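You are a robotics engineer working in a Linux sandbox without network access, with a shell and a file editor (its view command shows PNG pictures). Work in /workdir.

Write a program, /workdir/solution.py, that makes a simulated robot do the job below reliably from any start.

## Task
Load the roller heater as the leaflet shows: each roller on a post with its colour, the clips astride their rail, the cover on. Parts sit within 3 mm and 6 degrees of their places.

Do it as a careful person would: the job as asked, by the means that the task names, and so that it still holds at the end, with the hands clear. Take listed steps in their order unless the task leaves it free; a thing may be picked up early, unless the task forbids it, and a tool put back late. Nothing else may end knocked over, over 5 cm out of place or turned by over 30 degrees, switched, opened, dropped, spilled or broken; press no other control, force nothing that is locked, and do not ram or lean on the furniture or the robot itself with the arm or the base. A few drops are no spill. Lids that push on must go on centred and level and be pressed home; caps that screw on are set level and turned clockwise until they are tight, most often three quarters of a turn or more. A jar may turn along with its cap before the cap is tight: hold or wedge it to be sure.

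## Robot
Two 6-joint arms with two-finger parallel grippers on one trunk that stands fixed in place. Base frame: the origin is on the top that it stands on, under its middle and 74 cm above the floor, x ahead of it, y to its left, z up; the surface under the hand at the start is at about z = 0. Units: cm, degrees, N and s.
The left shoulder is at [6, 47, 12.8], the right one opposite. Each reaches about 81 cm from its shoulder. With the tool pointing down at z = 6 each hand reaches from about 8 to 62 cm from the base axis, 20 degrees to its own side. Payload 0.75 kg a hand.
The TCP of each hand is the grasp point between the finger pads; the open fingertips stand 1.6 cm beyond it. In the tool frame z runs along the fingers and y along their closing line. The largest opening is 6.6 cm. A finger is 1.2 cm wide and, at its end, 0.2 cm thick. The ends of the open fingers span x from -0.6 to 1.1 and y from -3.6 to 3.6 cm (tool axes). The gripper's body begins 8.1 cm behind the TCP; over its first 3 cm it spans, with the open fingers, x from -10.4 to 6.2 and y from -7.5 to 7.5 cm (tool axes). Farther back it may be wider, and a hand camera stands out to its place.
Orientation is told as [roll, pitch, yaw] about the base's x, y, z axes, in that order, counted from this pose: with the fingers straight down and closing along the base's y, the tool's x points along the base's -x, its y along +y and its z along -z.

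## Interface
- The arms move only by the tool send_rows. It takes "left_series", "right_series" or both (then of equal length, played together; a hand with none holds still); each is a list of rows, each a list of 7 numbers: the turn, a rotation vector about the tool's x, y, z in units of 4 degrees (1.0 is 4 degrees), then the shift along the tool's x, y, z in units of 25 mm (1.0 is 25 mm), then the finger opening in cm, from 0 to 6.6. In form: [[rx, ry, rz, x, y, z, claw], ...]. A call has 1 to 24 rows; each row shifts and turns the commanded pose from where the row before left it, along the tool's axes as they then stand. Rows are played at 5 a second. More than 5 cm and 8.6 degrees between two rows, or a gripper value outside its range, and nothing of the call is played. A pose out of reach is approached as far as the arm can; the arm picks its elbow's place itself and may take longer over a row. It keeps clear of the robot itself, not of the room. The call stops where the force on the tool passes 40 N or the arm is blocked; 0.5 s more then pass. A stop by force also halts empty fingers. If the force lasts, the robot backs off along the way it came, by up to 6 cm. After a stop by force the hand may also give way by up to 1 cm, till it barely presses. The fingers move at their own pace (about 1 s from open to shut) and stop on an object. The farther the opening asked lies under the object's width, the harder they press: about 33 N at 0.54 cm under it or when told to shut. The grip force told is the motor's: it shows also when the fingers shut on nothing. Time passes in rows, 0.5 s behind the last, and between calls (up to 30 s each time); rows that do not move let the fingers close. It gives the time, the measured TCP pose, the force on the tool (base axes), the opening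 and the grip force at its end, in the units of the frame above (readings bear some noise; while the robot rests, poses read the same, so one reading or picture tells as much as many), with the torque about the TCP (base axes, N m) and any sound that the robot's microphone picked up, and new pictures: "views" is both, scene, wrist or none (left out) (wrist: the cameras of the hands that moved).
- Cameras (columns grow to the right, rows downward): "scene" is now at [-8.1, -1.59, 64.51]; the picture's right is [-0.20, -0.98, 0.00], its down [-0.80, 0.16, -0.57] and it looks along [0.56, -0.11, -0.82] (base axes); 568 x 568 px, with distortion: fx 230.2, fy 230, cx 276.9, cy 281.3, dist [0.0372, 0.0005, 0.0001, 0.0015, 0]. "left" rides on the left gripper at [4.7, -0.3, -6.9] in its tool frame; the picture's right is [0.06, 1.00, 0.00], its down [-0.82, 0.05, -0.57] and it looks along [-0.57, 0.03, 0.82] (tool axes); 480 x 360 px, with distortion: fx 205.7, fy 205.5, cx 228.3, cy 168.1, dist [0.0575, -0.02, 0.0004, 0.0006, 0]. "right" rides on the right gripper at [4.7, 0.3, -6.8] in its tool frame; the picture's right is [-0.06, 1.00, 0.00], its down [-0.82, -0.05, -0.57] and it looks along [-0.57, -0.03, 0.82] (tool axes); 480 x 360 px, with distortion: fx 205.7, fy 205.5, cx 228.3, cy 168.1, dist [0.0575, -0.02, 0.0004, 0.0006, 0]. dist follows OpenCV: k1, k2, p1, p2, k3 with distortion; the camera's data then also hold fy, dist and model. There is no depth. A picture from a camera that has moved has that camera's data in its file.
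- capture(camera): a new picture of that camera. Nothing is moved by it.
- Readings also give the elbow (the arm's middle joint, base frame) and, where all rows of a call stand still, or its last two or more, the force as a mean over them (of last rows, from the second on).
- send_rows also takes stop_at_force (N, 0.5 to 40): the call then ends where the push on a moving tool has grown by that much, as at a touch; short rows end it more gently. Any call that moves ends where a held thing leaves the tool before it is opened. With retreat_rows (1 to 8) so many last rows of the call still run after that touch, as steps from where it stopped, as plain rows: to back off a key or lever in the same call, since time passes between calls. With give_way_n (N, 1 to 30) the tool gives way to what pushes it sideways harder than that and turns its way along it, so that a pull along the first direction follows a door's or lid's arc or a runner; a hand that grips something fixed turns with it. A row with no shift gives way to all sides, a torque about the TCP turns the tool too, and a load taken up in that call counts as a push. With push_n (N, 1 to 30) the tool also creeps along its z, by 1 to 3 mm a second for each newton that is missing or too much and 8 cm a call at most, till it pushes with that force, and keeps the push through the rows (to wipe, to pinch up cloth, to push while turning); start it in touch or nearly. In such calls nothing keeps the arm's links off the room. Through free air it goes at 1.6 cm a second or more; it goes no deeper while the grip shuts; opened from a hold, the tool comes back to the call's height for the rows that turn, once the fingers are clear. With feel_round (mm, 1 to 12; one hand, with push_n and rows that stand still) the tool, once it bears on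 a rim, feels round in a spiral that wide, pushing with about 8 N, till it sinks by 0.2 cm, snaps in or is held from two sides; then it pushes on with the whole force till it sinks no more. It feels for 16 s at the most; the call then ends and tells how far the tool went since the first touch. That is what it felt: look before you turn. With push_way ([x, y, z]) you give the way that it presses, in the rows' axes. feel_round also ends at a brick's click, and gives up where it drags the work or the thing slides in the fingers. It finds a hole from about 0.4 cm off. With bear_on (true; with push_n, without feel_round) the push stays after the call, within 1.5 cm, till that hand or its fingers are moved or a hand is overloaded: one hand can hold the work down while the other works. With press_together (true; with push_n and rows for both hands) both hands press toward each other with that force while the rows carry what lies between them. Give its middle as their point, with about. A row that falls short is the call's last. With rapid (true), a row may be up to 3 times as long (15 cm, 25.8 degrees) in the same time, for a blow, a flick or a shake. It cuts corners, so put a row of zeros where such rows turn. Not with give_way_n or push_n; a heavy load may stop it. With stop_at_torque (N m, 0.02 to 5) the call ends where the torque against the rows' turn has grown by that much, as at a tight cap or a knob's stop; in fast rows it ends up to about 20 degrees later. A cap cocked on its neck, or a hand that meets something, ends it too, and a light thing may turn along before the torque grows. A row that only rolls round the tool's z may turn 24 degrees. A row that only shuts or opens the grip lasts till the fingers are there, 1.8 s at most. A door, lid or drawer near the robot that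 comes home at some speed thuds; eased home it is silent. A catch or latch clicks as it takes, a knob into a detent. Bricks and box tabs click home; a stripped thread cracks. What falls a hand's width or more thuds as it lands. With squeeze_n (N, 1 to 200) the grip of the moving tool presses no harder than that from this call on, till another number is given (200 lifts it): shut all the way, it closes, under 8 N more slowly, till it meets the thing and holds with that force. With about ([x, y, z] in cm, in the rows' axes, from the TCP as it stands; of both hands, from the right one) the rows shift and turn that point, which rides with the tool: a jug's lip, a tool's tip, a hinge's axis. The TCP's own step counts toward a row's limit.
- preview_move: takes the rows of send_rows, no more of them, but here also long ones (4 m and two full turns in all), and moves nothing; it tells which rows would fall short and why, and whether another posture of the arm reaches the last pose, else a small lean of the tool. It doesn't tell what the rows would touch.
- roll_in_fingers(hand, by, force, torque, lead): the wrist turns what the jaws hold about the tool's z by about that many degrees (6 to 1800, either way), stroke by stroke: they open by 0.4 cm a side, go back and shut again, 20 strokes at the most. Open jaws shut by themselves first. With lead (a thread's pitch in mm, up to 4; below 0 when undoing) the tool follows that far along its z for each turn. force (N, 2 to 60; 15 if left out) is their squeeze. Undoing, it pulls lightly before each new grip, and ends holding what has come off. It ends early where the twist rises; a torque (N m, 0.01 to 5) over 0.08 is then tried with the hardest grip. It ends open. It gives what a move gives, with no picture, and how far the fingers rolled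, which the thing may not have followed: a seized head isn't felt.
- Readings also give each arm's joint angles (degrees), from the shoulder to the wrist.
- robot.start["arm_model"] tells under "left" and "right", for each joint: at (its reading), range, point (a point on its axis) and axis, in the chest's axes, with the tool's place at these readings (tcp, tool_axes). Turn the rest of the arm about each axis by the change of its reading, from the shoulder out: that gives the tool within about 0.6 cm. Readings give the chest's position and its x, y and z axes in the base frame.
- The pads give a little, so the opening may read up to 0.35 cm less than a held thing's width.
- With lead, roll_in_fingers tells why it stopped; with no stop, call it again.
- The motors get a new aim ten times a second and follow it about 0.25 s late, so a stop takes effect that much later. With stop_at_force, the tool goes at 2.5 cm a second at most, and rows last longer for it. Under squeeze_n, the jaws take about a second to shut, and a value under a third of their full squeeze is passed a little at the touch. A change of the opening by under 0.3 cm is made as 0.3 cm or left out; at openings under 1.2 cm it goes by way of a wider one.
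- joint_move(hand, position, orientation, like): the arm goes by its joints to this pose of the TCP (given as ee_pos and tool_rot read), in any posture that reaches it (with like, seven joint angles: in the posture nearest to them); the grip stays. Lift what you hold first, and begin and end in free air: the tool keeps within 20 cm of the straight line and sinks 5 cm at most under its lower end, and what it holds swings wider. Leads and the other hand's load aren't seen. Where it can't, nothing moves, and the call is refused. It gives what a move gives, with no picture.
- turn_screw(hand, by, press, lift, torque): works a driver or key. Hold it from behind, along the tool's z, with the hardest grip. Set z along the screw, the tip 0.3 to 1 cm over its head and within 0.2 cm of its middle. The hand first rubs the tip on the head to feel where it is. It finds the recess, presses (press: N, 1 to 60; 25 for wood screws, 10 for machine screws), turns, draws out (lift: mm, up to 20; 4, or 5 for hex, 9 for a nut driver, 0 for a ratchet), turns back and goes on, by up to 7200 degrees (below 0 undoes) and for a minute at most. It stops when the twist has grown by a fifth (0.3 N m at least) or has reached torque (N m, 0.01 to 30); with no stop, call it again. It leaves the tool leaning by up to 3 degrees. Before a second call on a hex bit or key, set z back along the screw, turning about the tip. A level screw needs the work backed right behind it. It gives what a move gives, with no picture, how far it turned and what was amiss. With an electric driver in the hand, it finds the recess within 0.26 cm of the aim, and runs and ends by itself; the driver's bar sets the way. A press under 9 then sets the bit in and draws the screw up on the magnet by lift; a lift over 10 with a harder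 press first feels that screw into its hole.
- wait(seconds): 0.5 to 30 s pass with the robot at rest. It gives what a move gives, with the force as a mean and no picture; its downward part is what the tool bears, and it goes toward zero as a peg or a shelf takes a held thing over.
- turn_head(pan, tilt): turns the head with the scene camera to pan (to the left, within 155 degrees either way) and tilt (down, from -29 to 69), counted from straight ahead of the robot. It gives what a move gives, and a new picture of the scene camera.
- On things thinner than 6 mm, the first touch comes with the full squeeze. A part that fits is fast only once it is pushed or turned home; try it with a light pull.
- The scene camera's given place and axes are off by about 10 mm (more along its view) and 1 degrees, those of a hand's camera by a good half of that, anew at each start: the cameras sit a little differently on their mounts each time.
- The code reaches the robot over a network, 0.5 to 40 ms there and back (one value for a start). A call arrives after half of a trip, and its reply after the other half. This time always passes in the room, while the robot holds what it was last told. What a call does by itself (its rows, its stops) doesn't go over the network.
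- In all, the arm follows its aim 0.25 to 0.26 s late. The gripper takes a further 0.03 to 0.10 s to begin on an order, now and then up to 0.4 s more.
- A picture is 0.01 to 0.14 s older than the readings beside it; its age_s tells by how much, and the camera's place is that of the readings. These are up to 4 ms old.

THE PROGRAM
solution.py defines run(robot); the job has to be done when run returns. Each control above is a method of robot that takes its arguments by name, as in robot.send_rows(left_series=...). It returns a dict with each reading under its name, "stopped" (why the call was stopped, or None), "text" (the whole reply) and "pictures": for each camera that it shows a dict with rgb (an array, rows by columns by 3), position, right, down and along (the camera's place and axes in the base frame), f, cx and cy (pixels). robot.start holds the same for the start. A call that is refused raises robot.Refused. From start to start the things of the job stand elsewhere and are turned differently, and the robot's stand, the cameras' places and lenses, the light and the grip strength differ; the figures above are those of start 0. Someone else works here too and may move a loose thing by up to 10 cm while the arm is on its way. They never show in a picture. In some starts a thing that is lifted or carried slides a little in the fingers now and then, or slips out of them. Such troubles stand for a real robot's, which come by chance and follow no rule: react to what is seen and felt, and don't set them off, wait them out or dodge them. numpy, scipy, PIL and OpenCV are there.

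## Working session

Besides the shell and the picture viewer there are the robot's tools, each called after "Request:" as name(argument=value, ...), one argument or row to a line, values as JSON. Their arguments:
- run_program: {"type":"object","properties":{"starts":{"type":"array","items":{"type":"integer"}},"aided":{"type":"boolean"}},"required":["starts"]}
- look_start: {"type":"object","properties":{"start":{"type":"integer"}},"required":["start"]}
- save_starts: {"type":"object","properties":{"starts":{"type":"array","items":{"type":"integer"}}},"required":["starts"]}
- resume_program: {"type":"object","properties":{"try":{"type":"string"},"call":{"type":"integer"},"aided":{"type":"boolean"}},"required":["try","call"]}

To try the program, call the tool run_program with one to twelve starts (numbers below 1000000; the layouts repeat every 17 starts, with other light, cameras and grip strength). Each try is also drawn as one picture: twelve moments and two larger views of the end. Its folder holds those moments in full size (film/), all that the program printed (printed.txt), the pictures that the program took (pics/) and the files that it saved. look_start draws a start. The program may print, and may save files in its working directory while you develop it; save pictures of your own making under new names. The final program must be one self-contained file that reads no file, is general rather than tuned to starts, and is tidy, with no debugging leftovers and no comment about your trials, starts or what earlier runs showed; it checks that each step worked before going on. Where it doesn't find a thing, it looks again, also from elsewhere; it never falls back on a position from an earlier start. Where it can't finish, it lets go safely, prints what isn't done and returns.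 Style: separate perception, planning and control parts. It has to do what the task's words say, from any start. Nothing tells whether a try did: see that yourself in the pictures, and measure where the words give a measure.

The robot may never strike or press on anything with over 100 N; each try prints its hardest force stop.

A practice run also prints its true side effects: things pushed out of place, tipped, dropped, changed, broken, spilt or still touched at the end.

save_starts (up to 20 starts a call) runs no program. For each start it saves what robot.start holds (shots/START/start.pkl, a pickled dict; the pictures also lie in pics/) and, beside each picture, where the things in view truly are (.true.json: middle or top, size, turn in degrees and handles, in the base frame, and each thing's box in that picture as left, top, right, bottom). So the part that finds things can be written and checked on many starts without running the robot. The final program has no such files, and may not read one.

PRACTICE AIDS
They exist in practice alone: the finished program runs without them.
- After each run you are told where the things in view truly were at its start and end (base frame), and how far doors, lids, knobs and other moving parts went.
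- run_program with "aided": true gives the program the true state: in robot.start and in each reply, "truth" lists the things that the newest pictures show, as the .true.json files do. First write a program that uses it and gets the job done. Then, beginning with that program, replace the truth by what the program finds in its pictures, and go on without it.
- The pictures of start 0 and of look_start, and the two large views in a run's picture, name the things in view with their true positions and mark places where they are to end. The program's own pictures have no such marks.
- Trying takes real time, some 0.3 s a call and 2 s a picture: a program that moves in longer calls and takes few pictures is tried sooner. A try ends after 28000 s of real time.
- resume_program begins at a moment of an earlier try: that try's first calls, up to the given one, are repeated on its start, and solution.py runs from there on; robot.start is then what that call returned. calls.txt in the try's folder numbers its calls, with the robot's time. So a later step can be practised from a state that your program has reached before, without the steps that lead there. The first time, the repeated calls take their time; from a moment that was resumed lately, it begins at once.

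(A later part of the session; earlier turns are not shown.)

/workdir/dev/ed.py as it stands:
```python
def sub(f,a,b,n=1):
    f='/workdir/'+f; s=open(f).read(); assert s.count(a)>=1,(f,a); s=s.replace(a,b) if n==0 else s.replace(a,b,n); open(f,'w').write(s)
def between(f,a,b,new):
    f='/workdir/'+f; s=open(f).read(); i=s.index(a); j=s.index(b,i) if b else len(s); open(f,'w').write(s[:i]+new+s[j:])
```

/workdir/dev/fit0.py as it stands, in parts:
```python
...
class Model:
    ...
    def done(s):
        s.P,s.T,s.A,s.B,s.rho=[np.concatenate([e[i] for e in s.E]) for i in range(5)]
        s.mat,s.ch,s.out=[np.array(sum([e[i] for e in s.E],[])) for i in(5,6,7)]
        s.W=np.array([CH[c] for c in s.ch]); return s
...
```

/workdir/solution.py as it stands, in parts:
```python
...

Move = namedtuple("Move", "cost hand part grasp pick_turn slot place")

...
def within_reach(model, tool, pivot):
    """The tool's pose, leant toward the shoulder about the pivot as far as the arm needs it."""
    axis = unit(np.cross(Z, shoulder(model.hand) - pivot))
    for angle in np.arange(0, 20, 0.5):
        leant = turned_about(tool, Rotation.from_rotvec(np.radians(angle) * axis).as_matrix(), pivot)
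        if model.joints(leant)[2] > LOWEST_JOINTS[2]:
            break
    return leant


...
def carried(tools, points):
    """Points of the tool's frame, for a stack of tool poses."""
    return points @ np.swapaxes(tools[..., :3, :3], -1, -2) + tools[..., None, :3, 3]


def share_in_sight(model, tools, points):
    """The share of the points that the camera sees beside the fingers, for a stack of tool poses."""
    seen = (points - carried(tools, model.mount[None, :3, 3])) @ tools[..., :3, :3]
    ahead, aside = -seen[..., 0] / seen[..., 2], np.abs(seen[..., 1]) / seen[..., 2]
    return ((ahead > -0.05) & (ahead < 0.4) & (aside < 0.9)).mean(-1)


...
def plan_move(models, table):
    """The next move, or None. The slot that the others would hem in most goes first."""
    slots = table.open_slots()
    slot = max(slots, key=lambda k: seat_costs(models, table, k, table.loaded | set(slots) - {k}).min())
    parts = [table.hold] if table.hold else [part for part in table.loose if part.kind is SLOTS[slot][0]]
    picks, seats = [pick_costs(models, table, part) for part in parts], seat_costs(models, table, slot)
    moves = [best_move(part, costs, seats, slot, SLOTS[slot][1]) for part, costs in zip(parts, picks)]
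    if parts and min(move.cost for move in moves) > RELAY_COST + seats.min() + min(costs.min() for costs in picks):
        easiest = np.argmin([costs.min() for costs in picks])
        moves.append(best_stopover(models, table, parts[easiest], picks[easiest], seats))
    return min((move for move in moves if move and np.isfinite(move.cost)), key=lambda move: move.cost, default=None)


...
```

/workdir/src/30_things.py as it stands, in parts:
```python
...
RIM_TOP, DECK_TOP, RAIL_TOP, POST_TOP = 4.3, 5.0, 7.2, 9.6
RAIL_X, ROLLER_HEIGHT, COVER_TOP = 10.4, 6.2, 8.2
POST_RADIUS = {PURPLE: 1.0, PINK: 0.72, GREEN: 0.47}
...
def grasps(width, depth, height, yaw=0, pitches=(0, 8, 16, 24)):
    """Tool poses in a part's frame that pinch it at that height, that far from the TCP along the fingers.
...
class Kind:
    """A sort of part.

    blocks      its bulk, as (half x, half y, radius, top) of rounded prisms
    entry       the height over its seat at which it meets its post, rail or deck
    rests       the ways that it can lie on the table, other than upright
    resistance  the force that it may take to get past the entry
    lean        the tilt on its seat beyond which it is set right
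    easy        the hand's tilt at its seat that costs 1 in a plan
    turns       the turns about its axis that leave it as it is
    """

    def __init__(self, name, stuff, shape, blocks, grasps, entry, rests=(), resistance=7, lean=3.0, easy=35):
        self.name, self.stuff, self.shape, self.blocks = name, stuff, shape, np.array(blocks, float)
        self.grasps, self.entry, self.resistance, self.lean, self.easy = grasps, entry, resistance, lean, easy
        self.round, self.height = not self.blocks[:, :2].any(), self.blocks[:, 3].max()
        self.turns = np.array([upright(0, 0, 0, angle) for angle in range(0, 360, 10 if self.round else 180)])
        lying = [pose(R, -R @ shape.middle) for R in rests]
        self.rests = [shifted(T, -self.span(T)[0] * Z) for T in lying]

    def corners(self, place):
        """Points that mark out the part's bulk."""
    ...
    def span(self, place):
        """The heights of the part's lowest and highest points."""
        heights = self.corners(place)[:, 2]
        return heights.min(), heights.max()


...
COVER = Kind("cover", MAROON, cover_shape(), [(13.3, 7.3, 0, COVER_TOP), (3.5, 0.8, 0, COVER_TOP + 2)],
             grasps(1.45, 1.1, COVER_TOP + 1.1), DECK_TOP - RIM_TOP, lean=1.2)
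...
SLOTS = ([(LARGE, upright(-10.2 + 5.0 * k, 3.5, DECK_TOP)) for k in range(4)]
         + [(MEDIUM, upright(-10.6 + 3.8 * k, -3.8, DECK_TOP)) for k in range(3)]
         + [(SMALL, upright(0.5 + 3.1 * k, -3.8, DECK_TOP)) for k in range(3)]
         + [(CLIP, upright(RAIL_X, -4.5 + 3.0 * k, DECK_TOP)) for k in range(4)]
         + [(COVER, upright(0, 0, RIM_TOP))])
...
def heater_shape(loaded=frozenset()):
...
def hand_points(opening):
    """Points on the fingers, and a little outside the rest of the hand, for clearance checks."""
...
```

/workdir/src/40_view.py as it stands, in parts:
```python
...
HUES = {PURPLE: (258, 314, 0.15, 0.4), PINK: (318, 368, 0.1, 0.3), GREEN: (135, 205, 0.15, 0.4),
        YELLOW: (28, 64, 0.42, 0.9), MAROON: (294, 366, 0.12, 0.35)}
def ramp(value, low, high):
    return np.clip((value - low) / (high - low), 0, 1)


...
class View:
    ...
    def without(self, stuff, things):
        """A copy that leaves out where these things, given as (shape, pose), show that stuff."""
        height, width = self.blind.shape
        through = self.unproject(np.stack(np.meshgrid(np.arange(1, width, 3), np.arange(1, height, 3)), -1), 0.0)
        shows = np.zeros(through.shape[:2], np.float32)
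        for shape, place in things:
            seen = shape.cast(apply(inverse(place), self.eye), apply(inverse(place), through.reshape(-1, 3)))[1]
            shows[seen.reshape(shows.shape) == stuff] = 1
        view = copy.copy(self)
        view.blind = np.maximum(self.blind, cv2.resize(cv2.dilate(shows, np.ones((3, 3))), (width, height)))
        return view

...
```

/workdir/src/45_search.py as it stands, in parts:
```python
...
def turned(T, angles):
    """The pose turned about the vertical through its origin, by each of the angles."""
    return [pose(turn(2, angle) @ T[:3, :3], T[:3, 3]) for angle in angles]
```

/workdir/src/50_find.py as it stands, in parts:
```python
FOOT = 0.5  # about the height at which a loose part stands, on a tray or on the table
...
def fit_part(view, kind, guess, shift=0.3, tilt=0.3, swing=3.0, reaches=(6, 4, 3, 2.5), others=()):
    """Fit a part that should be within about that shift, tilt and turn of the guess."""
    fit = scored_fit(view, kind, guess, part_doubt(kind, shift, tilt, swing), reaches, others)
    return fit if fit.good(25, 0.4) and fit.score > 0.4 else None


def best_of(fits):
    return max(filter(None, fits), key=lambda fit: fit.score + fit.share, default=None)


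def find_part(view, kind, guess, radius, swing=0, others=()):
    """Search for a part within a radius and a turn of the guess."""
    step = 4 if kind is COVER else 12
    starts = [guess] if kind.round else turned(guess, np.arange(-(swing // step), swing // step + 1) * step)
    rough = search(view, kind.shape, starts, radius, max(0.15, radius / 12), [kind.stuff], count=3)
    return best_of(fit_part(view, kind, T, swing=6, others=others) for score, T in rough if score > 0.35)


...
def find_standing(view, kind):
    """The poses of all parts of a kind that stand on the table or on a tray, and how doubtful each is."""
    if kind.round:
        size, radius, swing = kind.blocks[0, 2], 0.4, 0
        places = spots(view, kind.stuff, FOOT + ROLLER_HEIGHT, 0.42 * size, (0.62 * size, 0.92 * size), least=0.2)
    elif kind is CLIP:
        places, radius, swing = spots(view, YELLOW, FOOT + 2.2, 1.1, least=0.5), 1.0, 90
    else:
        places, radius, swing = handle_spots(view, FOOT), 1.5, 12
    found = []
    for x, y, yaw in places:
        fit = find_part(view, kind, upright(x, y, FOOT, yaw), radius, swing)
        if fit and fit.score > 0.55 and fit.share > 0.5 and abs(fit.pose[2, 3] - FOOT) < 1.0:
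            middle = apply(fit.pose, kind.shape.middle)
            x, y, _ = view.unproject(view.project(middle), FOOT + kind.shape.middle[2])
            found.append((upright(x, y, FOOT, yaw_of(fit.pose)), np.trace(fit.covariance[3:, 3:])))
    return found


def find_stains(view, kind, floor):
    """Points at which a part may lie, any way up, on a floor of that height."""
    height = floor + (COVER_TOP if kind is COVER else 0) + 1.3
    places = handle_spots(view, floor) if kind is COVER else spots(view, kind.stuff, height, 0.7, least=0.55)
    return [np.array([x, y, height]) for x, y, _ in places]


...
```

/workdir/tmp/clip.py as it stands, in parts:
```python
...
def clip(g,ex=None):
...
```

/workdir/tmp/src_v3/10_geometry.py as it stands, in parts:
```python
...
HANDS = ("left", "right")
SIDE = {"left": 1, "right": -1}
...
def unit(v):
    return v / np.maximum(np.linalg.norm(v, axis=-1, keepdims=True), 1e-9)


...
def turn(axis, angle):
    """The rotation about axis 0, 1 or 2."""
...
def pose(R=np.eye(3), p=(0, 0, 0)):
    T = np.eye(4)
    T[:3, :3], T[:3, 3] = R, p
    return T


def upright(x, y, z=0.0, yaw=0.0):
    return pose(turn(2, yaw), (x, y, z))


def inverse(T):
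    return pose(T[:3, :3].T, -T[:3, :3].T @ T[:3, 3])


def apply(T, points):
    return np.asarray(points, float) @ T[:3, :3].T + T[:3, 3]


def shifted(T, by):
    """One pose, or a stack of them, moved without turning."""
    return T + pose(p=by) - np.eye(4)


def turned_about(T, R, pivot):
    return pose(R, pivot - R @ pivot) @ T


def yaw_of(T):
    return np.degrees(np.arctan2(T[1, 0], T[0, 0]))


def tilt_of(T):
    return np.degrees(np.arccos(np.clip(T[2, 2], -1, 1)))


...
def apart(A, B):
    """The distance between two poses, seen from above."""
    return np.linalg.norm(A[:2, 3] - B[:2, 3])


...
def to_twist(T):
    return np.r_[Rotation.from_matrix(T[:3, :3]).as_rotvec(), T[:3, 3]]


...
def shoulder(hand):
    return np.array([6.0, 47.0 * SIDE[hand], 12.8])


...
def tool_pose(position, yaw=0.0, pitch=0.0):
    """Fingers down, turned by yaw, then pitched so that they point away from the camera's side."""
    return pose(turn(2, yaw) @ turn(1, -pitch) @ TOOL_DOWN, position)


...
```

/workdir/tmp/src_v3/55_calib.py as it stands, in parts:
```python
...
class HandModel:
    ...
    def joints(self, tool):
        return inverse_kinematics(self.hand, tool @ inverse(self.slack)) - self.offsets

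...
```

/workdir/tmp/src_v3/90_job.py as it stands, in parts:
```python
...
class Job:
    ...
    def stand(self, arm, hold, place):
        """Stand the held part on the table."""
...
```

```bash
cd /workdir && cat > src/60_table.py <<'EOF'
# ---- What is known of the table ---------------------------------------------

CELLS = np.stack(np.meshgrid(np.arange(0, 60, 0.5), np.arange(-60, 60, 0.5), [0.0]), -1)[:, :, 0]
AMONG_POSTS = 7.0  # about the height at which a part lies that has fallen on the heater

# Obstacles are rounded upright prisms: x, y, yaw, half x, half y, radius, top.
ROBOT = [(0, 0, 0, 0, 0, 5.3, 5.0), (-2, 0, 0, 0, 0, 3.5, 70.0),
         *((*shoulder(hand)[:2], 0, 0, 0, radius, top) for hand in HANDS for radius, top in ((10.5, 1.5), (7, 18)))]


def prisms_of(blocks, place):
    return [(*place[:2, 3], yaw_of(place), half_x, half_y, radius, place[2, 3] + top)
            for half_x, half_y, radius, top in blocks]


def bulk_of(kind, place):
    if tilt_of(place) < 1:
        return prisms_of(kind.blocks, place)
    corners = kind.corners(place)
    middle, size, yaw = cv2.minAreaRect(corners[:, :2].astype(np.float32))
    return [(*middle, yaw, size[0] / 2, size[1] / 2, 0, corners[:, 2].max())]


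def clearance(points, prisms):
    """How far each point lies outside the nearest prism."""
    gap = np.full(points.shape[:-1], 20.0)
    for x, y, yaw, half_x, half_y, radius, top in prisms:
        out = np.abs((points[..., :2] - (x, y)) @ turn(2, yaw)[:2, :2]) - (half_x, half_y)
        aside = np.hypot(*np.moveaxis(np.maximum(out, 0), -1, 0)) + np.minimum(out.max(-1), 0) - radius
        gap = np.minimum(gap, np.maximum(aside, points[..., 2] - top))
    return gap


class Part:
    """A loose part. One that is seen nearly upright is taken to stand."""

    def __init__(self, kind, place, doubt=0.0):
        self.kind, self.grasps = kind, kind.grasps
        self.seen_at(place, doubt)

    def seen_at(self, place, doubt=0.0):
        self.middle, self.doubt = apply(place, self.kind.shape.middle), doubt
        if tilt_of(place) < self.kind.lean + 2:
            place = upright(*(self.middle - self.kind.shape.middle[2] * Z), yaw_of(place))
        self.place = place


class Hold:
    """A part in a hand, and the pose that it came from. Its place and foot are in the tool's frame."""

    def __init__(self, kind, hand, grasp, origin):
        self.kind, self.hand, self.origin = kind, hand, origin
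        self.held_by(grasp)

    def held_by(self, grasp):
        self.grasp, self.grasps, self.place = grasp, [grasp], inverse(grasp.tool)
        self.foot = self.place[:3, 3]


class Table:
    """The heater, its loaded slots, the parts that are loose or in a hand, and where the table is bare.

    lost      the kind of the part that went missing last, and the point at which to look for it
    mishaps   the tool poses at which picking or placing has gone wrong
    """

    def __init__(self):
        self.heater, self.loaded, self.loose, self.hold = None, frozenset(), [], None
        self.lost, self.mishaps, self.bare = None, [], np.zeros(CELLS.shape[:2], bool)

    def seat(self, slot):
        return self.heater @ SLOTS[slot][1]

    def open_slots(self):
        """The empty slots of the leaflet's first unfinished step."""
        empty = [slot for slot in range(len(SLOTS)) if slot not in self.loaded]
        return [slot for slot in empty if SLOTS[slot][0] is SLOTS[empty[0]][0]]

    def needed(self):
        return Counter(kind for slot, (kind, _) in enumerate(SLOTS) if slot not in self.loaded)

    def missing(self):
        """The kinds of which fewer parts are known than are still needed."""
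        return list(self.needed() - Counter(part.kind for part in self.loose))

    def on_heater(self, point):
        return (np.abs(apply(inverse(self.heater), point)[:2]) < (13.5, 7.5)).all()

    def strays(self):
        return [part for part in self.loose if self.on_heater(part.middle)]

    def candidates(self):
        """The parts that may go next: the one in the hand, any that lie on the heater, else all of the step."""
        parts = [part for part in self.loose if part.kind is SLOTS[self.open_slots()[0]][0]]
        return [self.hold] if self.hold else [part for part in parts if part in self.strays()] or parts

    def note(self, part):
        """Enter a part, unless a better sighting has one there."""
        same = [other for other in self.loose if np.linalg.norm(other.middle - part.middle) < 2.0]
        if all(other.doubt >= part.doubt for other in same):
            self.loose = [other for other in self.loose if other not in same] + [part]

    def lose(self, kind, place, radius=0.0):
        """A part is gone from that place, and others within the radius may have been knocked."""
        point = apply(place, kind.shape.middle)
        point[2] = (AMONG_POSTS if self.on_heater(point) else FOOT) + kind.shows_at
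        self.loose, self.lost = [part for part in self.loose if apart(part.place, place) > radius], (kind, point)

    def things(self, parts=()):
        """The heater and these parts, each as (shape, pose)."""
        return [(heater_shape(self.loaded), self.heater), *((part.kind.shape, part.place) for part in parts)]

    def prisms(self, without=(), also_loaded=()):
        prisms = [*ROBOT, *prisms_of([(13.5, 7.5, 0, DECK_TOP)], self.heater),
                  *prisms_of([(0.3, 6.1, 0, RAIL_TOP)], self.heater @ upright(RAIL_X, 0))]
        for slot, (kind, _) in enumerate(SLOTS):
            if slot in self.loaded or slot in also_loaded:
                prisms += bulk_of(kind, self.seat(slot))
            elif kind.round:
                prisms += prisms_of([(0, 0, POST_RADIUS[kind.stuff], POST_TOP - DECK_TOP)], self.seat(slot))
        for part in self.loose:
            if part not in without:
                prisms += bulk_of(part.kind, part.place)
        return prisms

    def is_bare(self, points):
        cells = ((points[:, :2] - CELLS[0, 0, :2]) / 0.5).round().astype(int)
        column, line = np.clip(cells, 0, np.array(CELLS.shape[1::-1]) - 1).T
        return self.bare[line, column].mean() > 0.97


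EOF
cat > src/70_plan.py <<'EOF'
# =============================================================================
# Planning
# =============================================================================

CARRY = 13.5  # the height of a carried part's lowest point
FULLY_OPEN, PICK_MARGIN, RELEASE_MARGIN = 6.6, 1.8, 0.7
RELAY_COST = 5.0
LOWEST_JOINTS, HIGHEST_JOINTS = np.array([-130, -90, 27, -95, 20, -160]), np.array([130, 62, 158, 95, 119, 160])
WIDE_AIMS = ((30, 20), (30, 42), (45, 26))
FURTHER_AIMS = ((16, 8), (44, 4), (46, 46), (18, 30), (30, 56), (54, 14))

# A part goes to a slot, with its place in the heater's frame, or to a place on the table, with no slot.
Move = namedtuple("Move", "cost hand part grasp pick_turn slot place")


def reaches(q):
    return ((q > LOWEST_JOINTS) & (q < HIGHEST_JOINTS)).all(-1)


def within_reach(model, tool, pivot):
    """The tool's pose, leant toward the shoulder about the pivot as far as the arm needs it."""
    axis = unit(np.cross(Z, shoulder(model.hand) - pivot))
    for angle in np.arange(0, 20, 0.5):
        leant = turned_about(tool, Rotation.from_rotvec(np.radians(angle) * axis).as_matrix(), pivot)
        if model.joints(leant)[2] > LOWEST_JOINTS[2]:
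            break
    return leant


def swing(model, start, end):
    """Poses on an arc round the shoulder, turning as the joints do on their straight way."""
    first, last, centre = model.joints(start), model.joints(end), shoulder(model.hand)
    a, b = (np.array([np.hypot(x, y), np.arctan2(y, x), z]) for x, y, z in (T[:3, 3] - centre for T in (start, end)))

    def pose_at(t):
        radius, bearing, z = a + t * (b - a)
        return pose(model.tool(first + t * (last - first))[:3, :3],
                    centre + [radius * np.cos(bearing), radius * np.sin(bearing), z])

    step = 20 * max((to_twist(inverse(pose_at(t)) @ pose_at(t + 0.05)) for t in (0, 0.5, 0.95)), key=np.linalg.norm)
    count = int(max(np.linalg.norm(step[3:]) / 3.0, np.degrees(np.linalg.norm(step[:3])) / 7.0)) + 1
    return [pose_at(k / count) for k in range(1, count)] + [end]


def carried(tools, points):
    """Points of the tool's frame, for a stack of tool poses."""
    return points @ np.swapaxes(tools[..., :3, :3], -1, -2) + tools[..., None, :3, 3]


def outreach(points):
    """How far the hand reaches toward the leaflet, which leans at the back of the table."""
    return (points[..., 0] - 0.5 * points[..., 2]).max(-1) - 46


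# ---- Where to look from -----------------------------------------------------

def vantages(model, aims, heights, pitches, ahead):
    """Tool poses that the arm reaches and from which its camera sees one of the aims, with their joint angles."""
    tools = []
    for aim, yaw, pitch, height in itertools.product(aims, range(0, 360, 15), pitches, heights):
        tool = tool_pose((0, 0, height), yaw, pitch)
        eye, ray = apply(tool, model.mount[:3, 3]), tool[:3, :3] @ [-ahead, 0, 1]
        tools.append(shifted(tool, aim - eye - ray * (aim[2] - eye[2]) / ray[2]))
    tools = np.array(tools)
    q, points = model.joints(tools), carried(tools, hand_points(FULLY_OPEN))
    clear = (clearance(points, ROBOT).min(-1) > 3) & (outreach(points) < 0)
    good = reaches(q) & (q[:, 2] > 36) & (np.abs(q[:, 5]) < 110) & clear
    return tools[good], q[good]


def varied_vantages(model, aims, heights, count):
    """Vantages in postures that differ as much as they can."""
    tools, q = vantages(model, aims, heights, (-8, 4, 16, 28), 0.4)
    if not len(tools):
        return []
    spaced = q * [1, 1, 1, 2, 1, 0.5]
    gaps, chosen = -np.linalg.norm(spaced - spaced.mean(0), axis=1), []
    for _ in range(min(count, len(tools))):
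        chosen.append(gaps.argmax())
        gaps = np.linalg.norm(spaced[:, None] - spaced[chosen], axis=2).min(1)
    return [tools[k] for k in chosen[:1] + sorted(chosen[1:], key=lambda k: q[k, 5])]


def heater_vantages(model, heater, count):
    return varied_vantages(model, apply(heater, [(x, 0, DECK_TOP) for x in (-5, 0, 5)]), (17, 23), count)


def stations_round(models, point):
    """A few (hand, tool pose) from which a point is seen from several sides."""
    hand = "left" if point[1] > 0 else "right"
    return [(hand, tool) for tool in varied_vantages(models[hand], [point], [max(17, point[2] + 9)], 4)]


def survey_rounds(models):
    """Lists of (hand, tool pose) that cover the table, first coarsely, then closely."""
    for height, aims in itertools.product((26, 19), (WIDE_AIMS, FURTHER_AIMS)):
        stations = []
        for hand, (x, y) in itertools.product(HANDS, aims):
            tools, q = vantages(models[hand], [np.array([x, y * SIDE[hand], 3.0])], [height], (0, 10, 20, 30), 0.33)
            strain = (q[:, 5] / 90) ** 2 + ramp(q[:, 2], 60, 30) + (1 + tools[:, 2, 2]) * 10
            stations += [(hand, tools[k]) for k in np.argsort(strain)[:1]]
        yield stations


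# ---- What to move, and how --------------------------------------------------

def share_in_sight(model, tools, points):
    """The share of the points that the camera sees beside the fingers, for a stack of tool poses."""
    seen = (points - carried(tools, model.mount[None, :3, 3])) @ tools[..., :3, :3]
    ahead, aside = -seen[..., 0] / seen[..., 2], np.abs(seen[..., 1]) / seen[..., 2]
    return ((ahead > -0.05) & (ahead < 0.4) & (aside < 0.9)).mean(-1)


def posture_costs(model, tools, rises, landmarks):
    """The cost to the arm of these tool poses, and of rising from them, first clear, then to carry."""
    low, clear, carrying = (model.joints(shifted(tools, rise * Z)) for rise in (0, *rises))
    cost = 2 * ramp(carrying[:, 2], 45, 11) ** 2 + 2 * ramp(clear[:, 2], 45, 22) ** 2
    cost += (low[:, 5] / 160) ** 2 + ramp(carrying[:, 4], 112, 120) + 50 * (carrying[:, 4] > 122)
    for rise in rises if landmarks is not None else ():
        cost += 1.5 * np.exp(-8 * share_in_sight(model, shifted(tools, rise * Z), landmarks))
    return np.where(reaches(low) & reaches(clear), cost, np.inf)


def best_move(part, picks, puts, slot, place):
    total = picks.min(2) + puts.min(2)
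    best = hand, grasp = np.unravel_index(total.argmin(), total.shape)
    pick_turn, put_turn = (part.kind.turns[costs[best].argmin()] for costs in (picks, puts))
    return Move(total[best], HANDS[hand], part, part.grasps[grasp], pick_turn, slot, place @ put_turn)


def cheapest(moves):
    return min((move for move in moves if move and np.isfinite(move.cost)), key=lambda move: move.cost, default=None)


class Planner:
    """Chooses the next move. Costs are arrays by hand, grasp and turn, infinite where a thing can't be done."""

    def __init__(self, models, table):
        self.models, self.table, self.slot = models, table, None

    def site_costs(self, kind, grasps, place, prisms, seated=False):
        """The costs of holding a part at a place."""
        tools = place @ kind.turns @ np.array([[grasp.tool] for grasp in grasps])
        tilt, cant = np.degrees(np.arccos(np.clip([-tools[..., 2, 2], np.abs(tools[..., 2, 1])], -1, 1)))
        makeshift = np.array([[grasp.makeshift] for grasp in grasps])
        usable = (tilt < 60) & (cant > 55) & ~(makeshift & seated)
        cost = (makeshift + (tilt / (kind.easy if seated else 35)) ** 2 + ((90 - cant) / 15) ** 2)[usable]
        tools, bottom = tools[usable], kind.span(place)[0]

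        margin = RELEASE_MARGIN if seated else PICK_MARGIN
        points = carried(tools, np.array([hand_points(grasp.width + margin) for grasp in grasps])[usable.nonzero()[0]])
        near = [p for p in prisms if np.hypot(*(p[:2] - place[:2, 3])) < 26 + np.hypot(*p[3:5]) + p[5]]
        gap = np.minimum(clearance(points, near), points[..., 2] + 0.3 - min(bottom, FOOT)).min(-1, initial=20)
        cost += np.where(gap > -0.3, 2 * np.exp(-gap / 0.5), np.inf) + 0.5 * np.maximum(outreach(points) - 1, 0)
        for failed in self.table.mishaps:
            alike = (tools[:, :3, :3] * failed[:3, :3]).sum((1, 2)) > 1 + 2 * np.cos(np.radians(25))
            cost += 2.5 * alike * (np.linalg.norm(tools[:, :3, 3] - failed[:3, 3], axis=1) < 2.5)

        rises = 1 + (kind.entry if seated else 1), max(CARRY - bottom, 2)
        landmarks = apply(self.table.heater, heater_shape(self.table.loaded).points[::3]) if seated else None
        costs = np.full((len(HANDS), *usable.shape), np.inf)
        costs[:, usable] = [cost + posture_costs(self.models[hand], tools, rises, landmarks) for hand in HANDS]
        return costs

    def pick_costs(self, part):
        if part is self.table.hold:
            return np.array([[[0 if hand == part.hand else np.inf]] for hand in HANDS])
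        return self.site_costs(part.kind, part.grasps, part.place, self.table.prisms([part]))

    def seat_costs(self, slot, grasps=None, also_loaded=()):
        kind, prisms = SLOTS[slot][0], self.table.prisms(self.table.strays(), also_loaded)
        return self.site_costs(kind, grasps or kind.grasps, self.table.seat(slot), prisms, seated=True)

    def bare_places(self, part, attitudes, hands, count):
        """Poses on the bare table, clear of everything else and handy for these hands."""
        prisms, places = self.table.prisms([part]), []
        ticks = np.array(list(itertools.product(np.linspace(0, 1, 7), np.linspace(0, 1, 7), [0])))
        for attitude in attitudes:
            corners = part.kind.corners(attitude)
            outline = (corners.min(0) - 0.7 + ticks * (np.ptp(corners, axis=0) + 1.4)) * [1, 1, 0]
            for x, y in itertools.product(np.arange(12, 48, 2.0), np.arange(-56, 57, 2.0)):
                points = outline + [x, y, 0]
                room = clearance(points, prisms).min() if self.table.is_bare(points) else 0
                stretch = sum((np.hypot(*(shoulder(hand)[:2] - (x, y))) - 42) ** 2 for hand in hands)
                if room > 1.0:
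                    places.append((stretch / 100 - min(room, 8) / 3, upright(x, y) @ attitude))
        return [place for _, place in sorted(places, key=lambda entry: entry[0])[:count]]

    def stopover(self, part, picks, onward, rests=(np.eye(4),)):
        """The best move to a place on the table from which a further move, with these costs, takes the part on."""
        kind, prisms, moves = part.kind, self.table.prisms([part]), []
        hands = [HANDS[costs.min((1, 2)).argmin()] for costs in (picks, onward)]
        for rest in rests:
            yaws = [0] if kind.round and tilt_of(rest) < 1 else range(0, 180 if tilt_of(rest) < 1 else 360, 45)
            for attitude in turned(rest, yaws):
                for place in self.bare_places(part, [attitude], hands, max(24 // len(yaws), 4)):
                    there = self.site_costs(kind, kind.grasps, place, prisms)
                    puts = self.site_costs(kind, part.grasps, place, prisms) if part is self.table.hold else there
                    move = best_move(part, picks, puts, None, place)
                    moves.append(move._replace(cost=move.cost + RELAY_COST + (there.min(2) + onward.min(2)).min()))
        return cheapest(moves)

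    def turn_over(self, part, picks):
        """The best move that lays a part down so that a hand can stand it up from there."""
        tilts = np.array([[180 - tilt_of(grasp.tool)] for grasp in part.kind.grasps])
        onward = np.where(tilts < 56, (tilts / 35) ** 2, np.inf) * np.ones((len(HANDS), 1, 1))
        return self.stopover(part, picks, onward + 0.01 * picks.min((1, 2), keepdims=True).clip(0, 50), part.kind.rests)

    def next_move(self):
        """The next move, or None. The slot that the others would hem in most goes first."""
        table, slots = self.table, self.table.open_slots()
        if not table.hold or self.slot not in slots:
            self.slot = max(slots, key=lambda slot: self.seat_costs(slot, also_loaded=set(slots) - {slot}).min())
        seats = self.seat_costs(self.slot)
        options = sorted(((part, self.pick_costs(part)) for part in table.candidates()), key=lambda o: o[1].min())
        move = cheapest(best_move(part, picks, self.seat_costs(self.slot, part.grasps) if table.hold else seats,
                                  self.slot, SLOTS[self.slot][1]) for part, picks in options)
        for part, picks in options:
            least = RELAY_COST + picks.min() + seats.min()
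            if np.isfinite(least) and (not move or part is options[0][0] and move.cost > least):
                move = cheapest([move, self.stopover(part, picks, seats)]) or self.turn_over(part, picks)
        return move


EOF
python - <<'EOF'
import sys; sys.path.insert(0,'dev')
from ed import *
sub('src/30_things.py',"""    turns       the turns about its axis that leave it as it is
    \"\"\"

    def __init__(self, name, stuff, shape, blocks, grasps, entry, rests=(), resistance=7, lean=3.0, easy=35):
""","""    shows_at    about the height of its coloured middle, however it has fallen
    turns       the turns about its axis that leave it as it is
    \"\"\"

    def __init__(self, name, stuff, shape, blocks, grasps, entry, rests=(), resistance=7, lean=3.5, easy=35):
""")
sub('src/30_things.py',"""        self.round, self.height = not self.blocks[:, :2].any(), self.blocks[:, 3].max()
""","""        self.round, self.shows_at = not self.blocks[:, :2].any(), 1.3 if rests else shape.middle[2]
""")
sub('src/50_find.py',"""    height = floor + (COVER_TOP if kind is COVER else 0) + 1.3
""","""    height = floor + kind.shows_at
""")
sub('src/40_view.py','''        """A copy that leaves out where these things, given as (shape, pose), show that stuff."""
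''','''        """A copy that leaves out where these things, given as (shape, pose), look like that stuff."""
        alike = [other for other in HUES if HUES[other][0] < HUES[stuff][1] and HUES[stuff][0] < HUES[other][1]]
''')
sub('src/40_view.py',"shows[seen.reshape(shows.shape) == stuff] = 1","shows[np.isin(seen, alike).reshape(shows.shape)] = 1")
sub('src/50_find.py','''    return best_of(fit_part(view, kind, T, swing=6, others=others) for score, T in rough if score > 0.35)''',
'''    tilt = 0.3 if tilt_of(guess) < 1 else 3
    return best_of(fit_part(view, kind, T, tilt=tilt, swing=6, others=others) for score, T in rough if score > 0.35)''')
sub('src/50_find.py',"abs(fit.pose[2, 3] - FOOT) < 1.0","-1.6 < fit.pose[2, 3] - FOOT < 1.0")
EOF
cat tmp/p1.py; grep -n "height" src/30_things.py | head -20; cat dev/load.py | head -60
```

```text
import sys; sys.path.insert(0,'dev')
from load import *
NM=dict(zip(KINDS,('large','medium','small','clip','cover')))
for s in map(int,sys.argv[1:]):
    r=shot(s); T=truth(s); t=Table(); t.heater=upright(*T[0]['centre'][:2],0,T[0]['yaw'])
    models={h:HandModel(h,inverse(read_tool_pose(r,h))@read_camera_pose(r['pictures'][h])) for h in HANDS}
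    for k in KINDS:
        for a in T:
            if NM[k] in a['name']: t.loose.append(Part(k,upright(*a['centre'][:2],a['foot_top_z'][0],a['yaw'])))
    p=r['pictures']['scene']; t.bare=cv2.morphologyEx(looks_like_wood(View(p,read_camera_pose(p),SCENE_DOUBT),CELLS).astype(np.uint8),cv2.MORPH_CLOSE,np.ones((3,3)))>0
    t0=time.time(); out=[]
    while len(t.loaded)<15:
        m=plan_move(models,t)
        if m is None: out.append('STUCK %s'%t.open_slots()); break
        out.append('%s%s:%d/%.1f'%(m.hand[0],m.slot if m.slot is not None else '(%d,%d)'%tuple(m.place[:2,3]),m.part.kind.grasps.index(m.grasp) if 0 else [g is m.grasp for g in m.part.kind.grasps].index(True),m.cost))
        if m.slot is None: m.part.place=m.place
        else: t.loose.remove(m.part); t.loaded|={m.slot}
    print(s,len(T),'%.0fs'%(time.time()-t0),' '.join(out),[len(calibration_poses(models[h],t.heater,6)) for h in HANDS],flush=True)
60:def grasps(width, depth, height, yaw=0, pitches=(0, 8, 16, 24)):
61:    """Tool poses in a part's frame that pinch it at that height, that far from the TCP along the fingers.
66:    return [Grasp(shifted(tool, height * Z - apply(tool, pinch)), pinch, width, pitches is ALL_ROUND) for tool in tools]
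73:    entry       the height over its seat at which it meets its post, rail or deck
78:    shows_at    about the height of its coloured middle, however it has fallen
98:        """The heights of the part's lowest and highest points."""
99:        heights = self.corners(place)[:, 2]
100:        return heights.min(), heights.max()
104:    width, height = 2 * radius - 0.17, ROLLER_HEIGHT - 2.1
106:                grasps(width, 1.7, height) + grasps(width, 1.15, height, 0, ALL_ROUND), POST_TOP - DECK_TOP,
"""exec all source parts into one namespace"""
import glob, pickle, json, time, sys, numpy as np
for _f in sorted(glob.glob('/workdir/src/*.py')): exec(compile(open(_f).read(),_f,'exec'),globals())
from mont import *
np.set_printoptions(precision=3,suppress=True,linewidth=200)
def log(run): return pickle.load(open(f'/workdir/runs/{run}/log.pkl','rb'))
def shot(s): return pickle.load(open(f'/workdir/shots/{s}/start.pkl','rb'))
def truth(s): return json.load(open(f'/workdir/shots/{s}/pics/000_scene.true.json'))['things']
def drawfit(fits,s=2,flip=True,gamma=.75,blind=True):
    fits=fits if isinstance(fits,(list,tuple)) else [fits]
    v=fits[0].view if isinstance(fits[0],Fit) else fits[0]; im=255*(v.rgb/255)**gamma
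    if blind: im=im*(1-.3*v.blind[...,None])+.3*v.blind[...,None]*np.array([0,0,255])
    im=cv2.resize(im.astype(np.uint8),None,fx=s,fy=s,interpolation=cv2.INTER_CUBIC)
    for f in fits:
        if not isinstance(f,Fit): continue
        i,px,o=f.visible_edges(); m=dict(zip(f.index,f.misses()[0]))
        for k,p in zip(i,px):
            c=(255,255,0) if k not in m else (0,255,0) if abs(m[k])<1 else (255,0,0)
            cv2.circle(im,tuple((((p+.5)*s-.5)*16).astype(int)),18,c,-1,cv2.LINE_AA,4)
    return np.ascontiguousarray(im[::-1,::-1]) if flip else im
def crop(im,c,r):
    c=np.array(c).astype(int); return cv2.copyMakeBorder(im,r,r,r,r,0)[max(c[1],0):max(c[1],0)+2*r,max(c[0],0):max(c[0],0)+2*r]
def bundle(build,G,obs,fixed=(),reaches=(6,5,4,3,3,2.5,2.5,2.5),damp=30.):
    """obs: list of [view,pose,doubt,extra]; build(G,extra)->shape"""
    names=[k for k in G if k not in fixed]; T0=[o[1] for o in obs]; G0=dict(G)
    for R in reaches:
        A=np.eye(len(names))*damp;b=damp*np.array([G[k]-G0[k] for k in names]); keep=[];rs=[]; cache={}
        for o,t0 in zip(obs,T0):
            v,T,D,ex=o
            if ex not in cache: cache[ex]=[build(G,ex)]+[build({**G,k:G[k]+1e-5},ex) for k in names]
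            f=Fit.__new__(Fit); f.view=v; f.shape=cache[ex][0]; f.pose=T; f.others=(); f.find_edges(R); r,J=f.misses(); Jg=[]
            for s in cache[ex][1:]: f.shape=s; Jg.append((f.misses()[0]-r)/1e-5)
            Jg=np.array(Jg).T; W=1/(1+(r/(R/4))**2)/.5**2; P=np.linalg.inv(D)
            Hi=np.linalg.inv(J.T@(J*W[:,None])+P); gp=J.T@(W*r)+P@to_twist(inverse(t0)@T); Xm=J.T@(Jg*W[:,None])
            A+=Jg.T@(Jg*W[:,None])-Xm.T@Hi@Xm; b+=Jg.T@(W*r)-Xm.T@Hi@gp; keep.append((Hi,Xm,gp)); rs.append(np.median(np.abs(r)))
        d=-np.linalg.solve(A,b)
        for k,e in zip(names,d): G[k]+=e
        for o,(Hi,Xm,gp) in zip(obs,keep): o[1]=o[1]@from_twist(-Hi@(gp+Xm@d))
    print('res',np.array(rs).round(2)); print({k:round(float(x),3) for k,x in G.items()}); print('sd',dict(zip(names,np.sqrt(np.diag(np.linalg.inv(A))).round(3).tolist())))
    return G
def darkblind(v,thr=60):
    m=(cv2.GaussianBlur(v.rgb.max(2),(0,0),1)<thr).astype(np.uint8); m=cv2.morphologyEx(m,cv2.MORPH_OPEN,np.ones((7,7)))
    n,l,st,_=cv2.connectedComponentsWithStats(m); m=np.isin(l,[k for k in range(1,n) if st[k,4]>6000])
    v.blind[cv2.dilate(m.astype(np.uint8),np.ones((7,7)))>0]=1; return v
def rawview(r,h,d=(3,.8)): p=r['pictures'][h]; return View(p,read_camera_pose(p),spread(*d))
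def zoom(f,size=300,pad=.75):
    im=drawfit(f,4,flip=False); px=(f.view.project(apply(f.pose,f.shape.points))+.5)*4; c=(px.min(0)+px.max(0))/2; r=int(min(700,np.ptp(px,axis=0).max()*pad))
    return np.ascontiguousarray(cv2.resize(crop(im,np.clip(c,0,[im.shape[1]-1,im.shape[0]-1]),r),(size,size),interpolation=cv2.INTER_AREA)[::-1,::-1])
```

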